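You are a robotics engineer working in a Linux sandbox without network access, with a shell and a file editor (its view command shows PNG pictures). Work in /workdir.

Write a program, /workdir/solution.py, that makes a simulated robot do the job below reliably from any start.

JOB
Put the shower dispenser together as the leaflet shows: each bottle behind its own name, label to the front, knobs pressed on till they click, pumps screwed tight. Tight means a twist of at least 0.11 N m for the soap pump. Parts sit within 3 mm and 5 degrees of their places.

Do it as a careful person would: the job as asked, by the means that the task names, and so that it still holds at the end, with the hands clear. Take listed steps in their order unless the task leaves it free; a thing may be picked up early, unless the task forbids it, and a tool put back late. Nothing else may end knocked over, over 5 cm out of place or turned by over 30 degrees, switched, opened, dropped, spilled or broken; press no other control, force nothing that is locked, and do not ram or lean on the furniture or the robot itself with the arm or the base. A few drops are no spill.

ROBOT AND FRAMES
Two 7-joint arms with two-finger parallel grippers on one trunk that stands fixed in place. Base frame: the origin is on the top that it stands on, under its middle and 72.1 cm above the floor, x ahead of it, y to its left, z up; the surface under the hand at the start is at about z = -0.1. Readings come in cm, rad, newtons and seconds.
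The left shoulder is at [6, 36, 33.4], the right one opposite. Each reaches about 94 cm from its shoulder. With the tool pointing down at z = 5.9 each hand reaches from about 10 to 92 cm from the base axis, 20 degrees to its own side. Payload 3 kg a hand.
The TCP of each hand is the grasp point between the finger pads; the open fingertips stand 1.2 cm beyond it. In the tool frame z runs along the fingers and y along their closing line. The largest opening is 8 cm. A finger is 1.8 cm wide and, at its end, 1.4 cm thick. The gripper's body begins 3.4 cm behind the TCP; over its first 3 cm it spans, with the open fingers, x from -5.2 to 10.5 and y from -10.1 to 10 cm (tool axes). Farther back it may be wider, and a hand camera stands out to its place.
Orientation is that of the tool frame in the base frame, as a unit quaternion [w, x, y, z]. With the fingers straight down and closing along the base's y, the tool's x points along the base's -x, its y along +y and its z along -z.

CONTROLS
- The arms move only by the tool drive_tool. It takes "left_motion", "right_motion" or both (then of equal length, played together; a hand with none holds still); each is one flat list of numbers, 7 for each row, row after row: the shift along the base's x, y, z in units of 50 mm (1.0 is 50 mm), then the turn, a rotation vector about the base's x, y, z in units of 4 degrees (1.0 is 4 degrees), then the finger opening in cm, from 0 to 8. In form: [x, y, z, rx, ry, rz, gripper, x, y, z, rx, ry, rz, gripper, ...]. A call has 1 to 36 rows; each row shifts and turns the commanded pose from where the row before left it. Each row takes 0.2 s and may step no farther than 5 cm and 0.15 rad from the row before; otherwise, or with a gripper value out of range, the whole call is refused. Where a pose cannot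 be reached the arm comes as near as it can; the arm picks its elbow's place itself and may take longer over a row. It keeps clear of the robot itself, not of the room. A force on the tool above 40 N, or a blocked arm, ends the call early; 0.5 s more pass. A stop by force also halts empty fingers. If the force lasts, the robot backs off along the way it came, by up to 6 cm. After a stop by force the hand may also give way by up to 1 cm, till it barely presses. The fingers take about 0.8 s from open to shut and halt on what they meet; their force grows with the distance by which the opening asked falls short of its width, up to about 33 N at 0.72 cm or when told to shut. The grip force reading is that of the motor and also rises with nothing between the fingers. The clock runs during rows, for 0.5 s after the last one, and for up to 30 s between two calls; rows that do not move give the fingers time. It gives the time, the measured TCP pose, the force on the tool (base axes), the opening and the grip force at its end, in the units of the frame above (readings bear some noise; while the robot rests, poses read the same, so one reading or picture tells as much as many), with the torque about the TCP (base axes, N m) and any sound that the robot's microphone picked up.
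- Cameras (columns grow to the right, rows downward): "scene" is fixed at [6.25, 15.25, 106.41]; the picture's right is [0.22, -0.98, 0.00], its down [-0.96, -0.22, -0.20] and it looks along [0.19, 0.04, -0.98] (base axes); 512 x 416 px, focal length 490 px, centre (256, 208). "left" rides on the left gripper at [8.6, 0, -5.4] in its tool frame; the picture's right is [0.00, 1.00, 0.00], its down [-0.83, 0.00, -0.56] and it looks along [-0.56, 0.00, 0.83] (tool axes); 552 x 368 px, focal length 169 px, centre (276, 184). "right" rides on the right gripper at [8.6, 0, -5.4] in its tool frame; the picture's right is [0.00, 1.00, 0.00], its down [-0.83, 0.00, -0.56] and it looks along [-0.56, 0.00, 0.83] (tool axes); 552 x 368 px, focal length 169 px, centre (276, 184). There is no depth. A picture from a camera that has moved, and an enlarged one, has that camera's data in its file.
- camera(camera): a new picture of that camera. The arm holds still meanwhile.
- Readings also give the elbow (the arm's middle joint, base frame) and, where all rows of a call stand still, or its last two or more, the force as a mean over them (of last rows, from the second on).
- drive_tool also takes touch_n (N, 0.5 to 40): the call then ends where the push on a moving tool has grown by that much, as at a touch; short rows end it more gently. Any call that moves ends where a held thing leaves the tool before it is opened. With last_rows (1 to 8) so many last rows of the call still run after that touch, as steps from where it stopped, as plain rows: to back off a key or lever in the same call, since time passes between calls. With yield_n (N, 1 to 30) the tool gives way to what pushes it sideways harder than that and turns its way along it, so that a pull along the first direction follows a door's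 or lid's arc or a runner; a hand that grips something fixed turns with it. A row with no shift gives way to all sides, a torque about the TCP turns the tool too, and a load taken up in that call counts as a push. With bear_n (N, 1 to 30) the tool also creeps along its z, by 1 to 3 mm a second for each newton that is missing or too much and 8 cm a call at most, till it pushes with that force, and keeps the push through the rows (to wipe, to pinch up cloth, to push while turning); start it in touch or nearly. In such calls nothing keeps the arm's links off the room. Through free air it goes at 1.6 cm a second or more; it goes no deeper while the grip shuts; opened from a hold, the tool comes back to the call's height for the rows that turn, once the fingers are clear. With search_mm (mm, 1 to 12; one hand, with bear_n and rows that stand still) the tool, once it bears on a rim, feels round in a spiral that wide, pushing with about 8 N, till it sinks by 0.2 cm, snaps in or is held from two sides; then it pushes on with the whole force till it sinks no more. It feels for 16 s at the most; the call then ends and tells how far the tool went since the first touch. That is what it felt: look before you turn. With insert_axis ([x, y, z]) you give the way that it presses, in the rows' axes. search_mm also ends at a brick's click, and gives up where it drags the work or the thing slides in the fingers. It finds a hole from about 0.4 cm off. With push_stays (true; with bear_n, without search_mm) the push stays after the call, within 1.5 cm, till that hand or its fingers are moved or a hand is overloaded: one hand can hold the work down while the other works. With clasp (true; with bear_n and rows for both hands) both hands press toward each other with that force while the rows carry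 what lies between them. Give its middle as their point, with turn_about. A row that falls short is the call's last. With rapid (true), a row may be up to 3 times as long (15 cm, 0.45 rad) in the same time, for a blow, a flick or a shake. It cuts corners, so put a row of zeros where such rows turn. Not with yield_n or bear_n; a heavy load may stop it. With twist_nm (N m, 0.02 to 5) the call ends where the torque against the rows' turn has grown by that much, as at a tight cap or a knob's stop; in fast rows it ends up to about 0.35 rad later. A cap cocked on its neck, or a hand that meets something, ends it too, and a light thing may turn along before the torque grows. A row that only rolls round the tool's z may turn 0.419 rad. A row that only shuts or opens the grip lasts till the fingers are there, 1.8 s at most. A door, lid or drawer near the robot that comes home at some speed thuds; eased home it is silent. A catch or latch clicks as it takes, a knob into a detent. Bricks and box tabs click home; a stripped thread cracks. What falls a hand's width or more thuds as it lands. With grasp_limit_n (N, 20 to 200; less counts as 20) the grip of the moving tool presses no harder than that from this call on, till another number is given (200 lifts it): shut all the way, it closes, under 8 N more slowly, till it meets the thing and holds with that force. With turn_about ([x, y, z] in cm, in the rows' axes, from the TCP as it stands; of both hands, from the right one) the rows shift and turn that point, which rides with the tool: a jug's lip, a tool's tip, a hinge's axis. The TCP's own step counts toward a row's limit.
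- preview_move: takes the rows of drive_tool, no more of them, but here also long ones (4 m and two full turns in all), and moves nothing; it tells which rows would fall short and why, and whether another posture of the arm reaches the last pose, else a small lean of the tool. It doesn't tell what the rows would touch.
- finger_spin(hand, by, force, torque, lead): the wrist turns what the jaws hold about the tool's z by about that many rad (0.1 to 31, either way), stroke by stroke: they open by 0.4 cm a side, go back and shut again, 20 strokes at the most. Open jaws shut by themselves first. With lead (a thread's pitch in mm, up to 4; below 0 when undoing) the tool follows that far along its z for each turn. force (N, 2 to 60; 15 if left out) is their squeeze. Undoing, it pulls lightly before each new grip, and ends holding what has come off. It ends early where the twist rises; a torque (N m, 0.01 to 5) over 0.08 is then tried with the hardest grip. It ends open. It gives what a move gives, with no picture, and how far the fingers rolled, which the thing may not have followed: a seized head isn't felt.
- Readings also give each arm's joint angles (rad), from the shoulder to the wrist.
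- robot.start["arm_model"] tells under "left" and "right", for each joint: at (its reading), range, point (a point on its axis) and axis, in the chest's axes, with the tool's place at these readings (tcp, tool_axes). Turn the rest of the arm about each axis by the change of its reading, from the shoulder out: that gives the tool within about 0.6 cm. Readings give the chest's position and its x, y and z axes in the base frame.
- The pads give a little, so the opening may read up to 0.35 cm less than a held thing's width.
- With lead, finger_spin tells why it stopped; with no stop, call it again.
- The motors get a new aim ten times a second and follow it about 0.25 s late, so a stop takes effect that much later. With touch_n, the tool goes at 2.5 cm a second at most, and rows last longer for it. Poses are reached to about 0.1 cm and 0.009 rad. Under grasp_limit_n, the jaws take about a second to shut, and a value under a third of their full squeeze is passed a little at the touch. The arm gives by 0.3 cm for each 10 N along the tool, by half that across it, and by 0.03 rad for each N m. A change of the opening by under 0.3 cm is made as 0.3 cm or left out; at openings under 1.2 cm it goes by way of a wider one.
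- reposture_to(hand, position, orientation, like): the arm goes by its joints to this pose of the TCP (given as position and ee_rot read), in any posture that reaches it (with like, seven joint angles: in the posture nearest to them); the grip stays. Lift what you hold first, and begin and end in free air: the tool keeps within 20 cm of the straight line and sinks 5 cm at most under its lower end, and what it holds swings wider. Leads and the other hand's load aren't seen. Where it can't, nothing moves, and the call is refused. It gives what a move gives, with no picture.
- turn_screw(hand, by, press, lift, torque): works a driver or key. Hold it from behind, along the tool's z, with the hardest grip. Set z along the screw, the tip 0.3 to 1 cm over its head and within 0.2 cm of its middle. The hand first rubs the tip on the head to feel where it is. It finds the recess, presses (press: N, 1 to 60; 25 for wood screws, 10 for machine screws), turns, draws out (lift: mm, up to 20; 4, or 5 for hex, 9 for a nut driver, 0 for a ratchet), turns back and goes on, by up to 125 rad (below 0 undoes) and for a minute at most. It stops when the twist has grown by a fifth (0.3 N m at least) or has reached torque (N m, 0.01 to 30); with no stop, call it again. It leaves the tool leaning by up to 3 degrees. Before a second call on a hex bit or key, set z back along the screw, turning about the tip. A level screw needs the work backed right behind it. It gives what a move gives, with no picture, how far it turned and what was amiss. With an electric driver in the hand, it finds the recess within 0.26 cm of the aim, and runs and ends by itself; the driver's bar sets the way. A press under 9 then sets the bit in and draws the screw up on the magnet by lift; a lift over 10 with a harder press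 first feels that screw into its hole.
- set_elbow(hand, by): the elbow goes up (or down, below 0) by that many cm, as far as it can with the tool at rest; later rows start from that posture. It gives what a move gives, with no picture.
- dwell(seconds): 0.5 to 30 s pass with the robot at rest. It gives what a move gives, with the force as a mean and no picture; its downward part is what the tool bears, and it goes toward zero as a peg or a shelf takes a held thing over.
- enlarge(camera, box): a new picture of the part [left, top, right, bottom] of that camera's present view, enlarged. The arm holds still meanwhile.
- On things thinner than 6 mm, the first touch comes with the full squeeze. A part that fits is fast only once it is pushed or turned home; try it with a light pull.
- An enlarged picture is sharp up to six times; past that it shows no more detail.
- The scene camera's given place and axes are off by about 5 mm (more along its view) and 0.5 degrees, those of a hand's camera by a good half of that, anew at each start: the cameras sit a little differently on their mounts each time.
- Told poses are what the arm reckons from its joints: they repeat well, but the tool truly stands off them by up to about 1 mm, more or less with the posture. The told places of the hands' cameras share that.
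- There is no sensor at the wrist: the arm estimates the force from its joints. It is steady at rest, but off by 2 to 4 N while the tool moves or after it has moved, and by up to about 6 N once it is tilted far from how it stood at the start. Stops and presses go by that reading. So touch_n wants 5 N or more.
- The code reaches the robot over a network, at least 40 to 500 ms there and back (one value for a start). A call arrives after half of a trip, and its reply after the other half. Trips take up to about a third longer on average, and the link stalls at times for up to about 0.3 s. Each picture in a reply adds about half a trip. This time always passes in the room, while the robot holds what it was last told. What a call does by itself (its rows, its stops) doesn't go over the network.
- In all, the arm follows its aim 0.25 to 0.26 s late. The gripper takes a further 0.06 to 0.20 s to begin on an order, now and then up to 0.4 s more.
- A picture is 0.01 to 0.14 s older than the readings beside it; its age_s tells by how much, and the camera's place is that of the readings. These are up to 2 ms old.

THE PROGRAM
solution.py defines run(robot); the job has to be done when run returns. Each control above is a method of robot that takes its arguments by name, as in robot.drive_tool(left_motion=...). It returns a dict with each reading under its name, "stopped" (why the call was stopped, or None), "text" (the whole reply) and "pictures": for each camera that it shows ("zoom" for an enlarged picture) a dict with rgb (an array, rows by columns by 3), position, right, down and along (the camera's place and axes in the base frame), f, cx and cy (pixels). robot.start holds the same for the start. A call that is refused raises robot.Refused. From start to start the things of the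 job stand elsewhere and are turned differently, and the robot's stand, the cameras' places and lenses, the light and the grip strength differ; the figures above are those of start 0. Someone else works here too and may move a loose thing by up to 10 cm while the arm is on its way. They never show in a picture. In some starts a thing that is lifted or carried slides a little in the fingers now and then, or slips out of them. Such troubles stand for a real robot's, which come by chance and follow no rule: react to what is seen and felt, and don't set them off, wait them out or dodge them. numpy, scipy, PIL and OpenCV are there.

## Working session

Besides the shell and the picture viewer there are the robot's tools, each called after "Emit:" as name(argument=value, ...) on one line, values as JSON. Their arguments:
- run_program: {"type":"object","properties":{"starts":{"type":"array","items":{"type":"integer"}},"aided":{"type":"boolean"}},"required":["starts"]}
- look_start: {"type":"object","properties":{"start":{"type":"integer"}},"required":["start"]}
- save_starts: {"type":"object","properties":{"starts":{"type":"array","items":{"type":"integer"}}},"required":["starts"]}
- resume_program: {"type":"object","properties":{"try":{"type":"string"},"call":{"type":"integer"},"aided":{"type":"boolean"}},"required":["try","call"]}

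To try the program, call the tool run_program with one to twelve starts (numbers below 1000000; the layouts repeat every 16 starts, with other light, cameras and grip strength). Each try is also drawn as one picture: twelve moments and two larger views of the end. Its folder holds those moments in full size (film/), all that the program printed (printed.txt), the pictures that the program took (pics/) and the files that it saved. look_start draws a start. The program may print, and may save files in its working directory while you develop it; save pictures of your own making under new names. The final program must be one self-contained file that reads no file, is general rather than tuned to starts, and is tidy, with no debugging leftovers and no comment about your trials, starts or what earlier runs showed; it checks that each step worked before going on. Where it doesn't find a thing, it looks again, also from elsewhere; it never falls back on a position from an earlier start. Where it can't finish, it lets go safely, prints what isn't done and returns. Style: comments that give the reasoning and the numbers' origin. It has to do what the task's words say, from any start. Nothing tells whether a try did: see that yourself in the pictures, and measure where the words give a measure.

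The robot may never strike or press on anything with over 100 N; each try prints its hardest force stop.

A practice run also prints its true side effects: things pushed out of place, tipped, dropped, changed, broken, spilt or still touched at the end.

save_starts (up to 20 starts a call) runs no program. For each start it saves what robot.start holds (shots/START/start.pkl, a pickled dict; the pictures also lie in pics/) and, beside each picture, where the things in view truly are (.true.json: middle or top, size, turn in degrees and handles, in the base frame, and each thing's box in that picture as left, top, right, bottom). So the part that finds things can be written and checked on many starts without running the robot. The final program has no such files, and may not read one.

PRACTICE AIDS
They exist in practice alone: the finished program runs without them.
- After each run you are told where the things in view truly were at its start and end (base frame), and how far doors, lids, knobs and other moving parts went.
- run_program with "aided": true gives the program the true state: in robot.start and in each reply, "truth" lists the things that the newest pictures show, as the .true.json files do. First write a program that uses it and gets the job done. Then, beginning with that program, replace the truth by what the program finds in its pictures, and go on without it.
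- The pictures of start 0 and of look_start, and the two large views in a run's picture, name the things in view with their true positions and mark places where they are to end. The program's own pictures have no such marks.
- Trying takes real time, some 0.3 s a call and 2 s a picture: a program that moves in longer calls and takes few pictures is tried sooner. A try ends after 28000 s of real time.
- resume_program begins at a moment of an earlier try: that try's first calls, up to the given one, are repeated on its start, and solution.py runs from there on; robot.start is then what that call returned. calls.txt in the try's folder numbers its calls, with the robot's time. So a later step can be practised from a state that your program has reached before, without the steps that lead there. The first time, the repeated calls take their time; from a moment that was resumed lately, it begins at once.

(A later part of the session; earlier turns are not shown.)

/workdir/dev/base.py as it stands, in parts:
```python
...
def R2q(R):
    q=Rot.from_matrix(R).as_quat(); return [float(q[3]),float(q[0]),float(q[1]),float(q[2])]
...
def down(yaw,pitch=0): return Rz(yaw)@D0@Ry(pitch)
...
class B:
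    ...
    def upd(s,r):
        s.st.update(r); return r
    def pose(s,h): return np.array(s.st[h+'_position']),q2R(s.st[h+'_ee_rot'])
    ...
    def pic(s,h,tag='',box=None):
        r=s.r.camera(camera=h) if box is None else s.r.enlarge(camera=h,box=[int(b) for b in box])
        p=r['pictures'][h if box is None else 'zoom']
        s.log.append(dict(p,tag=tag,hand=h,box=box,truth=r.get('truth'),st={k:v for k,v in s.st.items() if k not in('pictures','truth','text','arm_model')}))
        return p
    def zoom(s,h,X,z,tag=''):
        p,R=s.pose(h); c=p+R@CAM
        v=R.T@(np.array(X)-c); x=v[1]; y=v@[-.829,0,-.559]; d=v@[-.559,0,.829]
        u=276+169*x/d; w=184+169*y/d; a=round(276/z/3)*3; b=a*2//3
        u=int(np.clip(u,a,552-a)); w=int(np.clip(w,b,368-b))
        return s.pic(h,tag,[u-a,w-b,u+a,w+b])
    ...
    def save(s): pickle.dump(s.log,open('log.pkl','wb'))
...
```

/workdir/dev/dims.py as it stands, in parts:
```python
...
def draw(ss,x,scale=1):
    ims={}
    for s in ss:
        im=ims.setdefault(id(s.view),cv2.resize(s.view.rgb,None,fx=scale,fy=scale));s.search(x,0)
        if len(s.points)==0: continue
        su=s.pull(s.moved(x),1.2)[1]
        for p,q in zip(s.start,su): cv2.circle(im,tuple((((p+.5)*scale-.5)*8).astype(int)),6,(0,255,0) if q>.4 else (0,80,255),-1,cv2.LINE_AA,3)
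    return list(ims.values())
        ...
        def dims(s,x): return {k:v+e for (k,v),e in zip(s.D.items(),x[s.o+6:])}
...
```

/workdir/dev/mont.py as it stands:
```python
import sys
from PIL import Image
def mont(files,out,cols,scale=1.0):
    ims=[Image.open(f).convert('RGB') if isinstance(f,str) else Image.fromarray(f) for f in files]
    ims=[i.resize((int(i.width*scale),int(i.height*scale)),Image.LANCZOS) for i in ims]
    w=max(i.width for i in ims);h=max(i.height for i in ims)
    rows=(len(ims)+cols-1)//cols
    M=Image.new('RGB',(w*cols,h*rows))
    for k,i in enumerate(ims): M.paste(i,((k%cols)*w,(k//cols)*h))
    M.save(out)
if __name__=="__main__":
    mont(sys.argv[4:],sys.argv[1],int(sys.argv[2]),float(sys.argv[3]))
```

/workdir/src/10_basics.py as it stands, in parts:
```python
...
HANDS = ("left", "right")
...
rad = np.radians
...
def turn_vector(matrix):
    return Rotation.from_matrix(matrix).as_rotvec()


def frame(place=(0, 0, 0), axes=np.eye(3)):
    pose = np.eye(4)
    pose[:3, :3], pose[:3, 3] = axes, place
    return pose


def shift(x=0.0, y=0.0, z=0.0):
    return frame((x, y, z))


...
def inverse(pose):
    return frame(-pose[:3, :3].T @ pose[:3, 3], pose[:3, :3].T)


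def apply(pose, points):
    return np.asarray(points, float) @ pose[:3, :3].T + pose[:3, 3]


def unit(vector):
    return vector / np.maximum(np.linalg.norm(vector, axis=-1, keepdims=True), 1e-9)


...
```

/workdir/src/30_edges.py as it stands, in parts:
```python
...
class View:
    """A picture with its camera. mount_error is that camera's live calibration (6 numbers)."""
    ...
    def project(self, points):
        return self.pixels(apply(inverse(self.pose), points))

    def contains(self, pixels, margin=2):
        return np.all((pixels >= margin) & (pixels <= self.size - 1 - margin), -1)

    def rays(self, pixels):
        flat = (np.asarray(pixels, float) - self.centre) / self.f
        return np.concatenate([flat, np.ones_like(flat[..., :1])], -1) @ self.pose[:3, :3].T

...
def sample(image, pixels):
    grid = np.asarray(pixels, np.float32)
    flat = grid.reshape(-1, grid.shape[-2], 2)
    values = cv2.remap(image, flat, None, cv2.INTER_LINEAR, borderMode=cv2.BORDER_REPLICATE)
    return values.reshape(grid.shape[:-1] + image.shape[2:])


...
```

View /workdir/tmp/a.png

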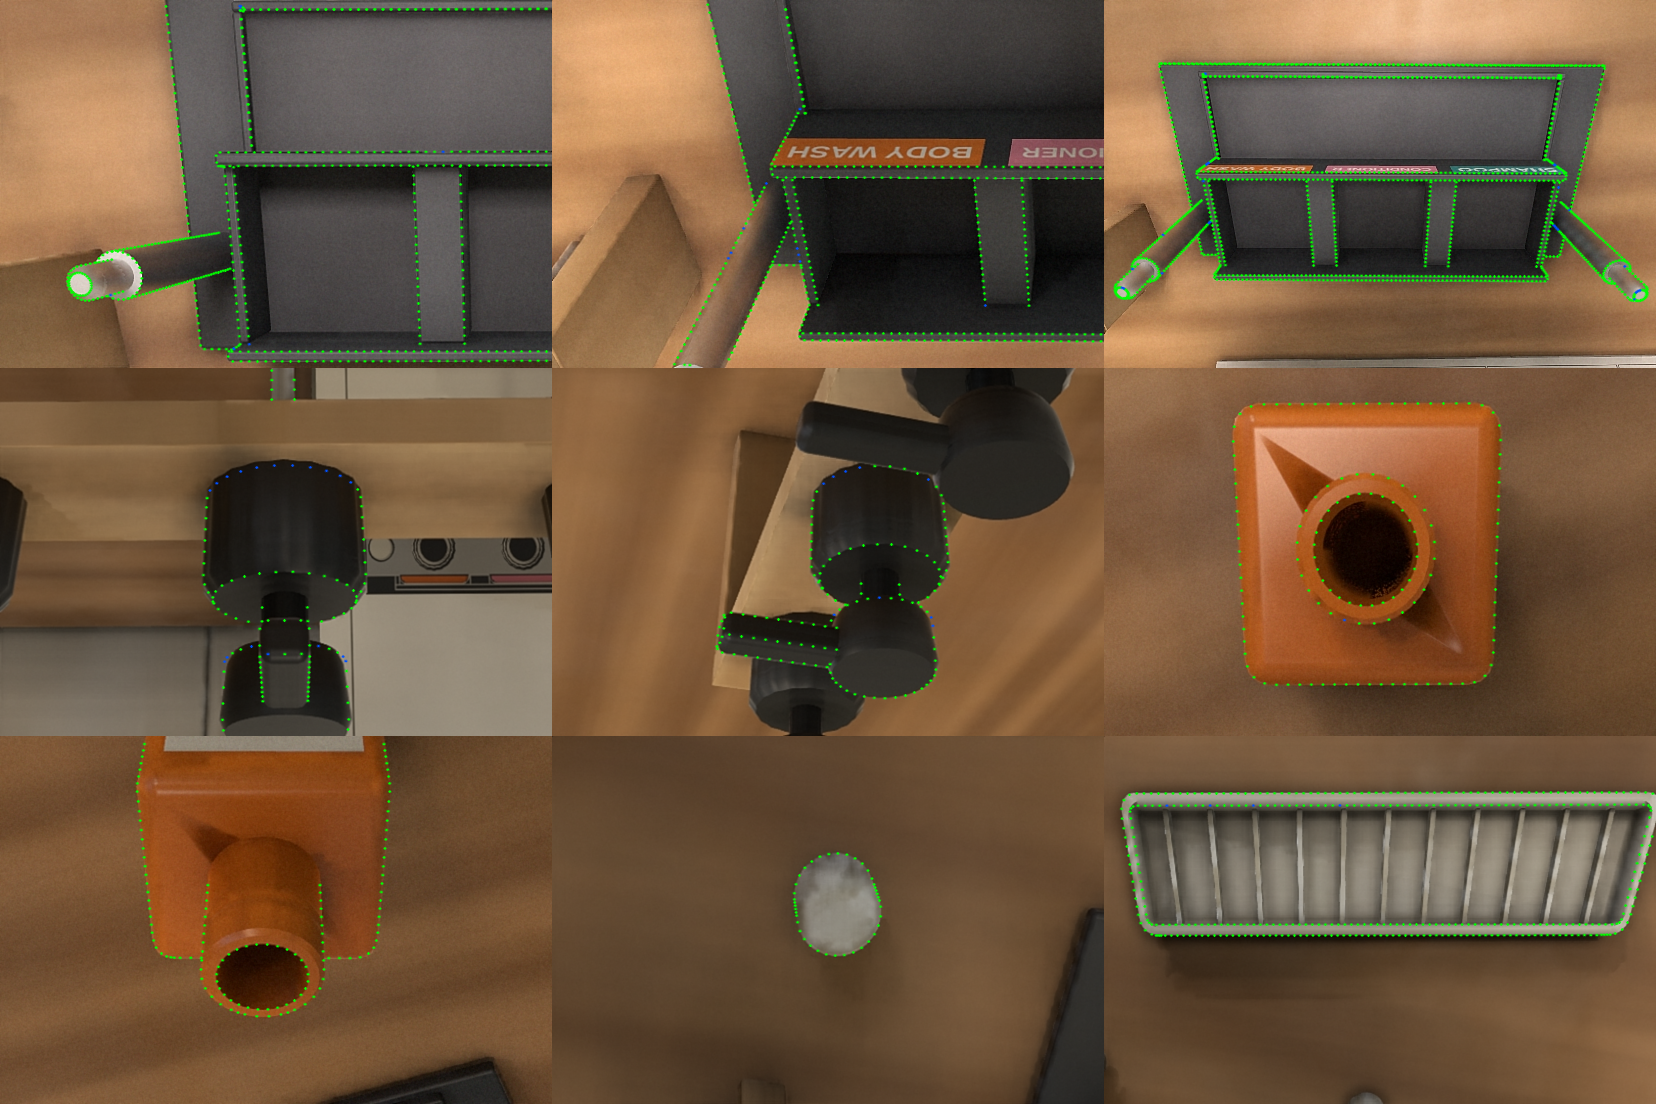

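```bash
cd /workdir
python3 - <<'E'
import pickle,sys
sys.path.insert(0,'dev')
from mont import mont
L=pickle.load(open('runs/004_start7/log.pkl','rb'))
mont([L[i]['rgb'] for i in (25,26,27,29)],'tmp/a.png',2,1.5)
print([(L[i]['box'],L[i]['st']['right_gripper_width']) for i in range(25,31)])
E
```

```text
[([303, 228, 393, 288], 8.0), ([158, 228, 248, 288], 8.0), ([267, 228, 357, 288], 4.0), ([194, 228, 284, 288], 4.0), ([231, 228, 321, 288], 0.0), ([231, 228, 321, 288], 0.0)]
```

View /workdir/tmp/a.png

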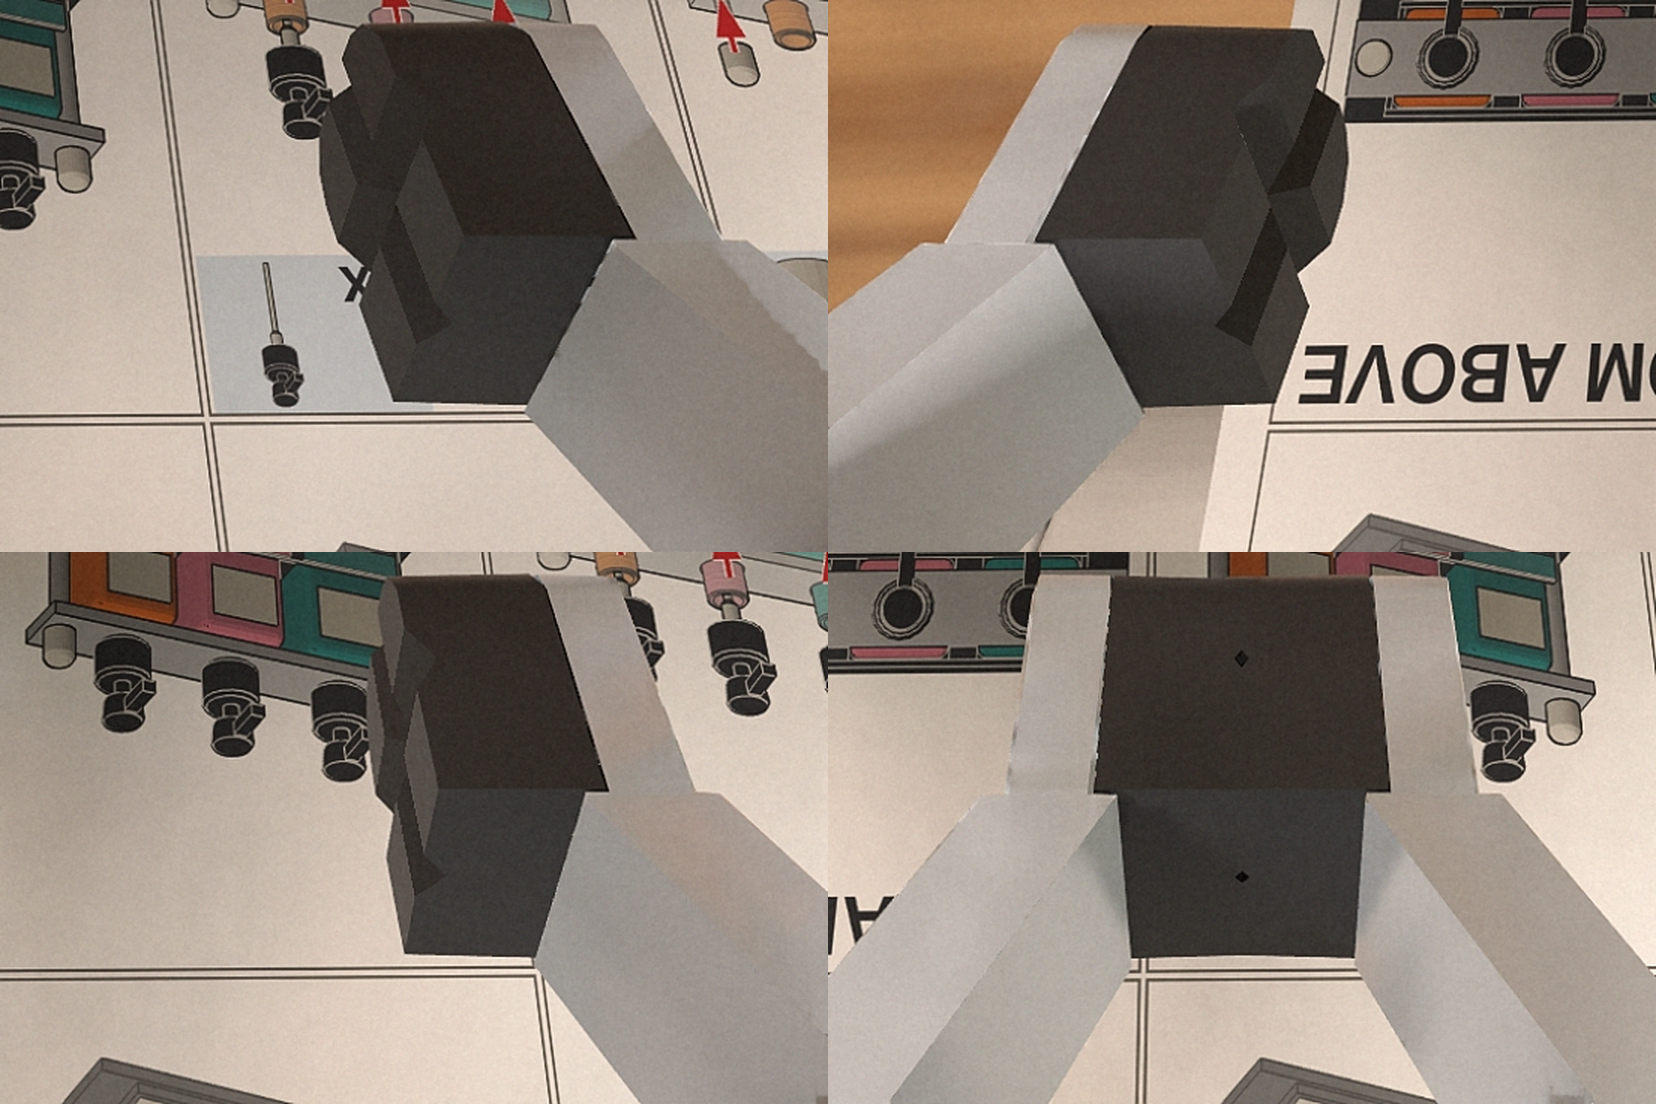

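```bash
cd /workdir; python3 - <<'E'
import sys
sys.path.insert(0,'dev')
from dims import *
L=pickle.load(open('runs/004_start7/log.pkl','rb'))
cal=np.array([0.0817,-0.048,-0.2165,-0.0027,-0.0037,0.0033])
V=[View(L[i],'right',cal,L[i]['st']['right_gripper_width']) for i in (25,27,29)]
def tri(*pts):
    A=0;b=0
    for v,p in zip(V,pts):
        if p is None: continue
        p=(np.array([p[0]%828,p[1]%552])+.5)/1.5-.5
        F=inverse(v.tool@shift(y=v.opening/2));c=apply(F,v.pose[:3,3]);d=unit(F[:3,:3]@v.rays(p));M=np.eye(3)-np.outer(d,d);A=A+M;b=b+M@c
    return np.linalg.solve(A,b).round(2)
print('pad outer top near',tri((636,238),(609,791),(1391,791)))
print('pad inner top near',tri((465,235),(438,789),(1242,790)))
print('pad inner top far',tri((392,401),(405,953),(1243,955)))
print('shank far',tri((527,408),(533,961),(1355,961)))
print('shank near',tri((612,241),(585,794),(1366,794)))
print('metal outer',tri((722,239),(693,792),(1477,793)))
print('shank outer',tri((747,242),(720,795),(1502,796)))
print('tip pad outer',tri((527,28),(541,580),(1372,580)))
print('tip metal outer',tri((612,42),(623,594),(1450,594)))
print('tip inner',tri((362,24),(388,575),(1242,576)))
E
cat > src/40_arm.py <<'E'
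# ---------------------------------------------------------------------------
# Arm kinematics
# ---------------------------------------------------------------------------

class Arm:
    """The joint chain given in the start's arm model. All methods take many postures at once."""

    def __init__(self, start, hand):
        model = start["arm_model"][hand]
        chest = frame(start["chest position"], np.array(start["chest axes"], float).T)
        self.at = np.array(model["at"])
        self.low, self.high = np.array(model["range"]).T
        self.points = apply(chest, model["point"])
        self.axes = unit(np.array(model["axis"]) @ chest[:3, :3].T)
        self.tool = chest @ frame(model["tcp"], Rotation.from_matrix(np.array(model["tool_axes"]).T).as_matrix())
        self.shoulder = self.points[0]
        self.cross = np.array([np.cross(np.eye(3), axis) for axis in self.axes])

    def chain(self, joints):
        """How each link has moved from the model's posture: (postures, 7, 4, 4)."""
        angles = (np.atleast_2d(joints) - self.at)[..., None, None]
        turns = np.eye(3) + np.sin(angles) * self.cross + (1 - np.cos(angles)) * (self.cross @ self.cross)
        links = np.zeros(turns.shape[:2] + (4, 4))
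        links[..., :3, :3], links[..., 3, 3] = turns, 1
        links[..., :3, 3] = self.points - (turns @ self.points[..., None])[..., 0]
        for k in range(1, 7):
            links[:, k] = links[:, k - 1] @ links[:, k]
        return links

    def tool_pose(self, joints):
        return self.chain(joints)[:, 6] @ self.tool

    def joint_lines(self, links):
        turns = links[..., :3, :3]
        return (turns @ self.points[..., None])[..., 0] + links[..., :3, 3], (turns @ self.axes[..., None])[..., 0]

    def solve(self, goals, seeds, rounds=40, spare=0.04):
        """Damped least squares from each seed: the postures, and which of them reach their goal."""
        joints = np.array(seeds, float)
        goals = np.broadcast_to(goals, (len(joints), 4, 4))
        todo = np.arange(len(joints))
        for _ in range(rounds):
            links = self.chain(joints[todo])
            tool = links[:, 6] @ self.tool
            # A radian counts as much as 20 cm.
            error = np.hstack([(goals[todo, :3, 3] - tool[:, :3, 3]) / 20,
                               turn_vector(goals[todo, :3, :3] @ tool[:, :3, :3].transpose(0, 2, 1))])
            size = np.linalg.norm(error, axis=1)
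            points, axes = self.joint_lines(links)
            slopes = np.concatenate([np.cross(axes, tool[:, None, :3, 3] - points) / 20, axes], 2)
            free = np.ones((len(todo), 7, 1))
            for _ in range(2):      # the second pass leaves out the joints that ran into a limit
                used = slopes * free
                damping = (0.0005 + 0.03 * np.minimum(size, 1))[:, None, None] * np.eye(6)
                step = (used @ np.linalg.solve(used.transpose(0, 2, 1) @ used + damping, error[..., None]))[..., 0]
                aim = joints[todo] + step / np.maximum(1, np.abs(step).max(1, keepdims=True) / 0.5)
                free[((aim < self.low + spare) & (joints[todo] < self.low + spare + 0.01))
                     | ((aim > self.high - spare) & (joints[todo] > self.high - spare - 0.01))] = 0
            going = size > 5e-4
            todo = todo[going]
            joints[todo] = np.clip(aim[going], self.low + spare, self.high - spare)
            if not len(todo):
                break
        return joints, ~np.isin(np.arange(len(joints)), todo)


E
cat dev/base.py src/10_basics.py src/40_arm.py > solution.py; cat >> solution.py <<'E'
def run(robot):
    np.set_printoptions(precision=2,suppress=True,linewidth=200)
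    b=B(robot); S=robot.start; A={h:Arm(S,h) for h in HANDS}
    def rep(h,p,R,seed):
        t=time.time();q,ok=A[h].solve(frame(p,R),[seed]);q=q[0];t0=b.st['t'];t1=time.time()
        try:
            r=b.upd(robot.reposture_to(hand=h,position=list(map(float,p)),orientation=R2q(R),like=list(map(float,q))))
        except robot.Refused as e: print('refused',e,ok,q); return
        j=np.array(r[h+'_joint angles'])
        print(ok,q,j-q,'err',r[h+'_position']-np.array(p),'fk',A[h].tool_pose(j)[0,:3,3]-r[h+'_position'],'dt',round(r['t']-t0,1),'real',round(t1-t,2),round(time.time()-t1,1),r['stopped'],[l for l in r['text'].split('\n') if not l.startswith(('left','right','chest','t:'))])
    rep('left',[40,20,35],down(0),S['left_joint angles'])
    rep('right',[40,-25,35],down(0),S['right_joint angles'])
    rep('right',[40,-25,35],down(0),np.array(b.st['right_joint angles'])+[.8,0,-.7,0,0,0,0])
    rep('left',[40,15,45],down(-1.57,rad(-56)),b.st['left_joint angles'])
    for y in (0,0.8,1.57,3.0):
        rep('right',[40,-25,35],down(y),S['right_joint angles']+np.array([0]*6+[-y])); b.upd(robot.dwell(seconds=0.5));print(b.st['right_position']); b.zoom('left',[40,-25,47],1.6,'hand')
    rep('left',[40,5,30],down(-2.8,rad(-46)),b.st['left_joint angles']);b.upd(robot.dwell(seconds=0.5)); b.pic('left','post')
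    rep('left',[30,25,35],down(-2.2,rad(-46)),b.st['left_joint angles']);b.upd(robot.dwell(seconds=0.5)); b.pic('left','post')
    rep('left',[45,35,35],down(0),S['left_joint angles'])
    rep('right',[25,-20,45],down(2.2,rad(-56)),b.st['right_joint angles']);b.upd(robot.dwell(seconds=0.5)); b.pic('right','post')
    rep('right',[25,0,15],down(0),S['right_joint angles'])
    for z in (-8,0,10,20,35):
      for y in (-20,-10,0):
        r=robot.preview_move(right_motion=[0,0,z/5,0,0,0,8,-1,y/5,0,0,0,0,8]+[-.2,0,0,0,0,0,8]*30); print(15+z,y,r['text'][:170])
    b.save()
E
```

```text
pad outer top near [ 1.09  0.88 -0.5 ]
pad inner top near [ 0.87  0.05 -0.34]
pad inner top far [-0.9   0.05 -0.32]
shank far [-0.6   0.74 -0.53]
shank near [ 1.09  0.74 -0.52]
metal outer [ 1.08  1.34 -0.5 ]
shank outer [ 1.07  1.48 -0.51]
tip pad outer [1.1  0.87 0.94]
tip metal outer [1.11 1.34 0.82]
tip inner [0.69 0.05 1.32]
```

Emit:
run_program(starts=[2])

```text
start 2: the program ran to its end; ended at 48 s after 42 calls; force stops 0; side effects: pressed on wallx+ with the arm or base; picture: runs/006_start2/film.png
truly, at the start (base frame, cm): dispenser caddy middle [40.7, -19.9, 5.7], turned -82.0 degrees; drip dish middle [29.3, -40.5, 0.4], turned -75.0 degrees; shampoo bottle middle [23.4, 5.8, 5.6], turned -66.0 degrees; conditioner bottle middle [26.1, 17.1, 5.6], turned -66.0 degrees; body wash bottle middle [15.9, -12.8, 5.6], turned -105.0 degrees; locking bar middle [39.6, 8.2, 1.0], turned -84.0 degrees; lock knob middle [38.3, -38.4, 0.7], turned -95.0 degrees; lock knob middle [39.3, -51.8, 0.7], turned -117.0 degrees; soap pump middle [44.9, -41.6, 6.9], turned -84.0 degrees; soap pump middle [45.7, -48.5, 6.9], turned -84.0 degrees; soap pump middle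 [46.4, -55.5, 6.9], turned -84.0 degrees; leaflet middle [59.2, -25.0, 12.9], turned -84.0 degrees
truly, at the end (base frame, cm): dispenser caddy middle [40.7, -19.9, 5.7], turned -82.0 degrees; drip dish middle [29.3, -40.5, 0.4], turned -75.0 degrees; shampoo bottle middle [23.4, 5.8, 5.6], turned -66.0 degrees; conditioner bottle middle [26.1, 17.1, 5.6], turned -66.0 degrees; body wash bottle middle [15.9, -12.8, 5.6], turned -105.0 degrees; locking bar middle [39.6, 8.2, 1.0], turned -84.0 degrees; lock knob middle [38.3, -38.4, 0.7], turned -95.0 degrees; lock knob middle [39.3, -51.8, 0.7], turned -117.0 degrees; soap pump middle [44.9, -41.6, 6.9], turned -84.0 degrees; soap pump middle [45.7, -48.5, 6.9], turned -84.0 degrees; soap pump middle [46.4, -55.5, 6.9], turned -84.0 degrees; leaflet middle [59.2, -25.0, 12.9], turned -84.0 degrees
real 0.0 4.4 None ['the left forearm leant on something, up to 6 N', 'hardest press of base, trunk or arm so far: 178 N', 'stops so far: 3']
7 -20 right hand would fall short: row 2, 3, 4, 5, 6, 7, 8, 9, 10, 11, 12, 13, 14, 15, 16, 17, 18, 19, 20, 21, 22, 23, 24, 25, 26, 27, 28, 29, 30, 31, 32 (row 2: joint 4 at its
7 -10 right hand would fall short: row 19, 20, 21, 22, 23, 24, 25, 26, 27, 28, 29, 30, 31, 32 (row 19: the arm would meet the robot's body; short by 0.4 cm and 0.0 rad; another
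7 0 right hand would fall short: row 11, 12, 13, 14, 15, 16, 17, 18, 19, 20, 21, 22, 23, 24, 25, 26, 27, 28, 29, 30, 31, 32 (row 11: the arm would meet the robot's body; shor
15 -20 right hand would fall short: row 2, 3, 4, 5, 6, 7, 8, 9, 10, 11, 12, 13, 14, 15, 16, 17, 18, 19, 20, 21, 22, 23, 24, 25, 26, 27, 28, 29, 30, 31, 32 (row 2: joint 2, 4 at 
15 -10 right hand would fall short: row 21, 22, 23, 24, 25, 26, 27, 28, 29, 30, 31, 32 (row 21: the arm would meet the robot's body; short by 0.6 cm and 0.0 rad; another posture
15 0 right hand would fall short: row 13, 14, 15, 16, 17, 18, 19, 20, 21, 22, 23, 24, 25, 26, 27, 28, 29, 30, 31, 32 (row 13: the arm would meet the robot's body; short by 1.0
25 -20 right hand would fall short: row 2, 3, 4, 5, 6, 7, 8, 9, 10, 11, 12, 13, 14, 15, 16, 17, 18, 19, 20, 21, 22, 23, 24, 25, 26, 27, 28, 29, 30, 31, 32 (row 2: joint 2, 4 at 
25 -10 right hand would fall short: row 23, 24, 25, 26, 27, 28, 29, 30, 31, 32 (row 23: the arm would meet the robot's body; short by 0.4 cm and 0.0 rad; another posture of the 
25 0 right hand would fall short: row 15, 16, 17, 18, 19, 20, 21, 22, 23, 24, 25, 26, 27, 28, 29, 30, 31, 32 (row 15: the arm would meet the robot's body; short by 1.0 cm and 
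35 -20 every row is in reach
35 -10 right hand would fall short: row 26, 27, 28, 29, 30, 31, 32 (row 26: the arm would meet the robot's body; short by 1.1 cm and 0.0 rad; no clear posture reaches the last p
35 0 right hand would fall short: row 17, 18, 19, 20, 21, 22, 23, 24, 25, 26, 27, 28, 29, 30, 31, 32 (row 17: the arm would meet the robot's body; short by 0.9 cm and 0.0 rad;
50 -20 every row is in reach
50 -10 right hand would fall short: row 29, 30, 31, 32 (row 29: the arm would meet the robot's body; short by 0.7 cm and 0.0 rad; no clear posture reaches the last pose from her
50 0 right hand would fall short: row 20, 21, 22, 23, 24, 25, 26, 27, 28, 29, 30, 31, 32 (row 20: the arm would meet the robot's body; short by 0.5 cm and 0.0 rad; no clear po
```

```bash
cd /workdir; head -14 runs/006_start2/printed.txt | cut -c1-420; python3 - <<'E'
import pickle,sys
sys.path.insert(0,'dev')
from mont import mont
L=pickle.load(open('runs/006_start2/log.pkl','rb'))
mont([l['rgb'] for l in L[:6]],'tmp/a.png',3)
E
```

```text
[ True] [ 0.49 -0.55 -0.05  2.56 -0.03  1.13  0.46] [ 0.01 -0.   -0.01 -0.   -0.   -0.    0.  ] err [0.01 0.01 0.05] fk [0.05 0.03 0.05] dt 2.4 real 0.0 1.9 None []
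[ True] [ 0.34 -0.61 -0.02  2.61 -0.01  1.15  0.32] [-0.01 -0.    0.    0.    0.    0.   -0.  ] err [-0.01 -0.09  0.01] fk [-0.03  0.04  0.06] dt 2.2 real 0.0 1.7 None []
[ True] [ 0.87 -0.7  -0.49  2.6  -0.33  1.2   0.6 ] [-0.05  0.01  0.05  0.    0.04 -0.01 -0.03] err [-0.03  0.02 -0.01] fk [-0.06  0.03  0.02] dt 2.4 real 0.0 1.4 None []
[ True] [ 1.24 -1.06 -0.82  2.68  0.16  0.74 -1.13] [-0.76  0.48  0.77 -0.1  -0.14  0.35  1.43] err [ 0.23  4.69 -9.07] fk [ 0.01 -0.01  0.05] dt 2.5 real 0.0 1.6 stopped (left hand): the arm was blocked (forearm on something outside); the commanded pose is now the measured one ['the left forearm leant on something, up to 226 N', 'hardest press of base, trunk or arm so far: 178 N', 'stops so far: 1', 'stopped (left h
[ True] [ 0.34 -0.61 -0.02  2.61 -0.01  1.15  0.32] [ 0.02 -0.   -0.01  0.   -0.01  0.    0.01] err [ 0.01  0.02 -0.01] fk [-0.06  0.04  0.01] dt 1.7 real 0.0 1.1 None ['hardest press of base, trunk or arm so far: 178 N', 'stops so far: 1']
[40.01, -24.99, 35.0]
[ True] [ 0.34 -0.61 -0.02  2.61 -0.01  1.15 -0.48] [ 0.01  0.   -0.01 -0.   -0.    0.    0.  ] err [ 0.02 -0.01 -0.02] fk [-0.02 -0.04  0.02] dt 2.3 real 0.0 1.7 None ['hardest press of base, trunk or arm so far: 178 N', 'stops so far: 1']
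[40.02, -25.02, 34.99]
[ True] [ 0.34 -0.61 -0.02  2.61 -0.01  1.15 -1.25] [ 0.01  0.   -0.01 -0.   -0.    0.   -0.  ] err [ 0.    0.01 -0.03] fk [-0.02  0.02  0.04] dt 2.2 real 0.0 1.7 None ['hardest press of base, trunk or arm so far: 178 N', 'stops so far: 1']
[40.01, -24.99, 34.97]
[ True] [ 0.34 -0.61 -0.02  2.61 -0.01  1.15 -2.68] [-0.01 -0.    0.02  0.    0.01  0.   -0.01] err [-0.02  0.01  0.  ] fk [-0.02  0.04  0.02] dt 3.2 real 0.0 2.3 None ['hardest press of base, trunk or arm so far: 178 N', 'stops so far: 1']
[39.98, -24.99, 35.0]
[ True] [ 1.54  0.19 -1.09  2.06  0.68  1.66 -2.58] [-0.09 -0.03  0.1   0.   -0.02 -0.01  0.02] err [-0.01  0.   -0.01] fk [-0.01  0.02  0.01] dt 5.1 real 0.0 3.9 None ['hardest press of base, trunk or arm so far: 178 N', 'stops so far: 1']
[ True] [ 0.87 -0.97 -0.8   2.74  0.14  1.41 -1.82] [ 0.24  0.69 -0.03 -0.38  0.32  0.15 -0.45] err [ 7.3  -8.68 -1.86] fk [-0.02  0.04  0.01] dt 3.0 real 0.0 2.3 stopped (left hand): the arm was blocked (forearm on something outside); the commanded pose is now the measured one ['the left forearm leant on something, up to 80 N', 'hardest press of base, trunk or arm so far: 178 N', 'stops so far: 2', 'stopped (left ha
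```

View /workdir/tmp/a.png

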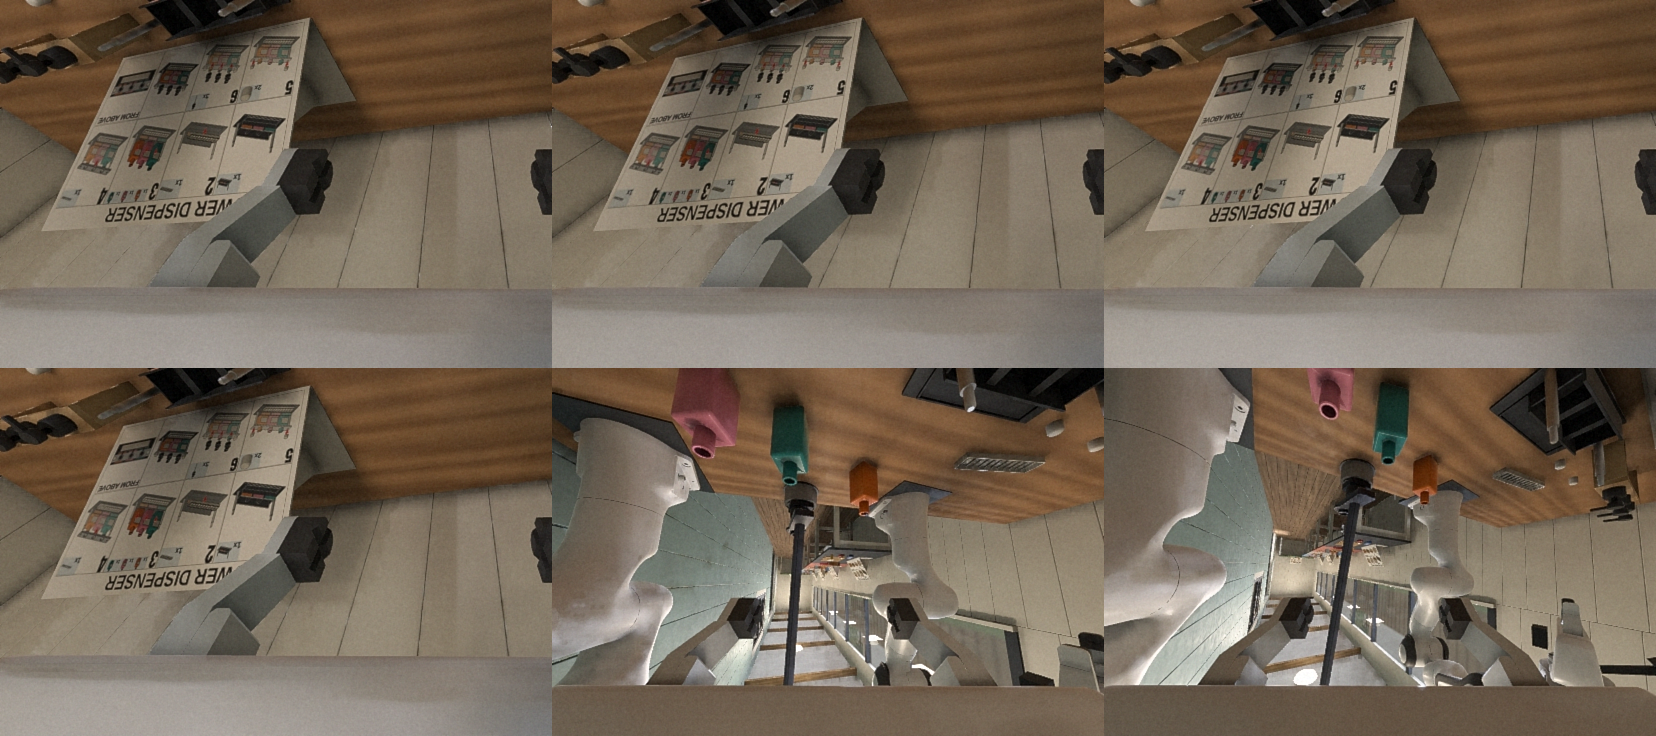

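```bash
cd /workdir
cat > dev/room.py <<'E'
import sys,os
sys.path.insert(0,'dev')
from dims import *
ims=[]
xs,ys=np.meshgrid(np.arange(100,-50,-.5),np.arange(115,-115,-.5),indexing='ij')
for s in range(16):
    acc=np.zeros(xs.shape+(3,),np.uint8);best=np.full(xs.shape,-9.)
    for d in os.listdir('shots'):
        if int(d)!=s: continue
        st=pickle.load(open(f'shots/{d}/start.pkl','rb'))
        for c,p in st['pictures'].items():
            v=View(p,c,np.zeros(6));P=np.dstack([xs,ys,0*xs-.4]);px=v.project(P);ok=v.contains(px)
            im=sample(v.rgb,px);w=np.log((im[...,0]+5.)/(im[...,2]+5.));ok&=w>best;acc[ok]=im[ok];best[ok]=w[ok]
    for y in (36,-36): cv2.circle(acc,(int((115-y)*2),188),16,(255,0,0),1)
    for y in (50,-50): cv2.line(acc,((115-y)*2,0),((115-y)*2,300),(0,0,255))
    ims.append(acc)
mont(ims,'tmp/a.png',4)
E
python3 dev/room.py
```

```text
(no output)
```

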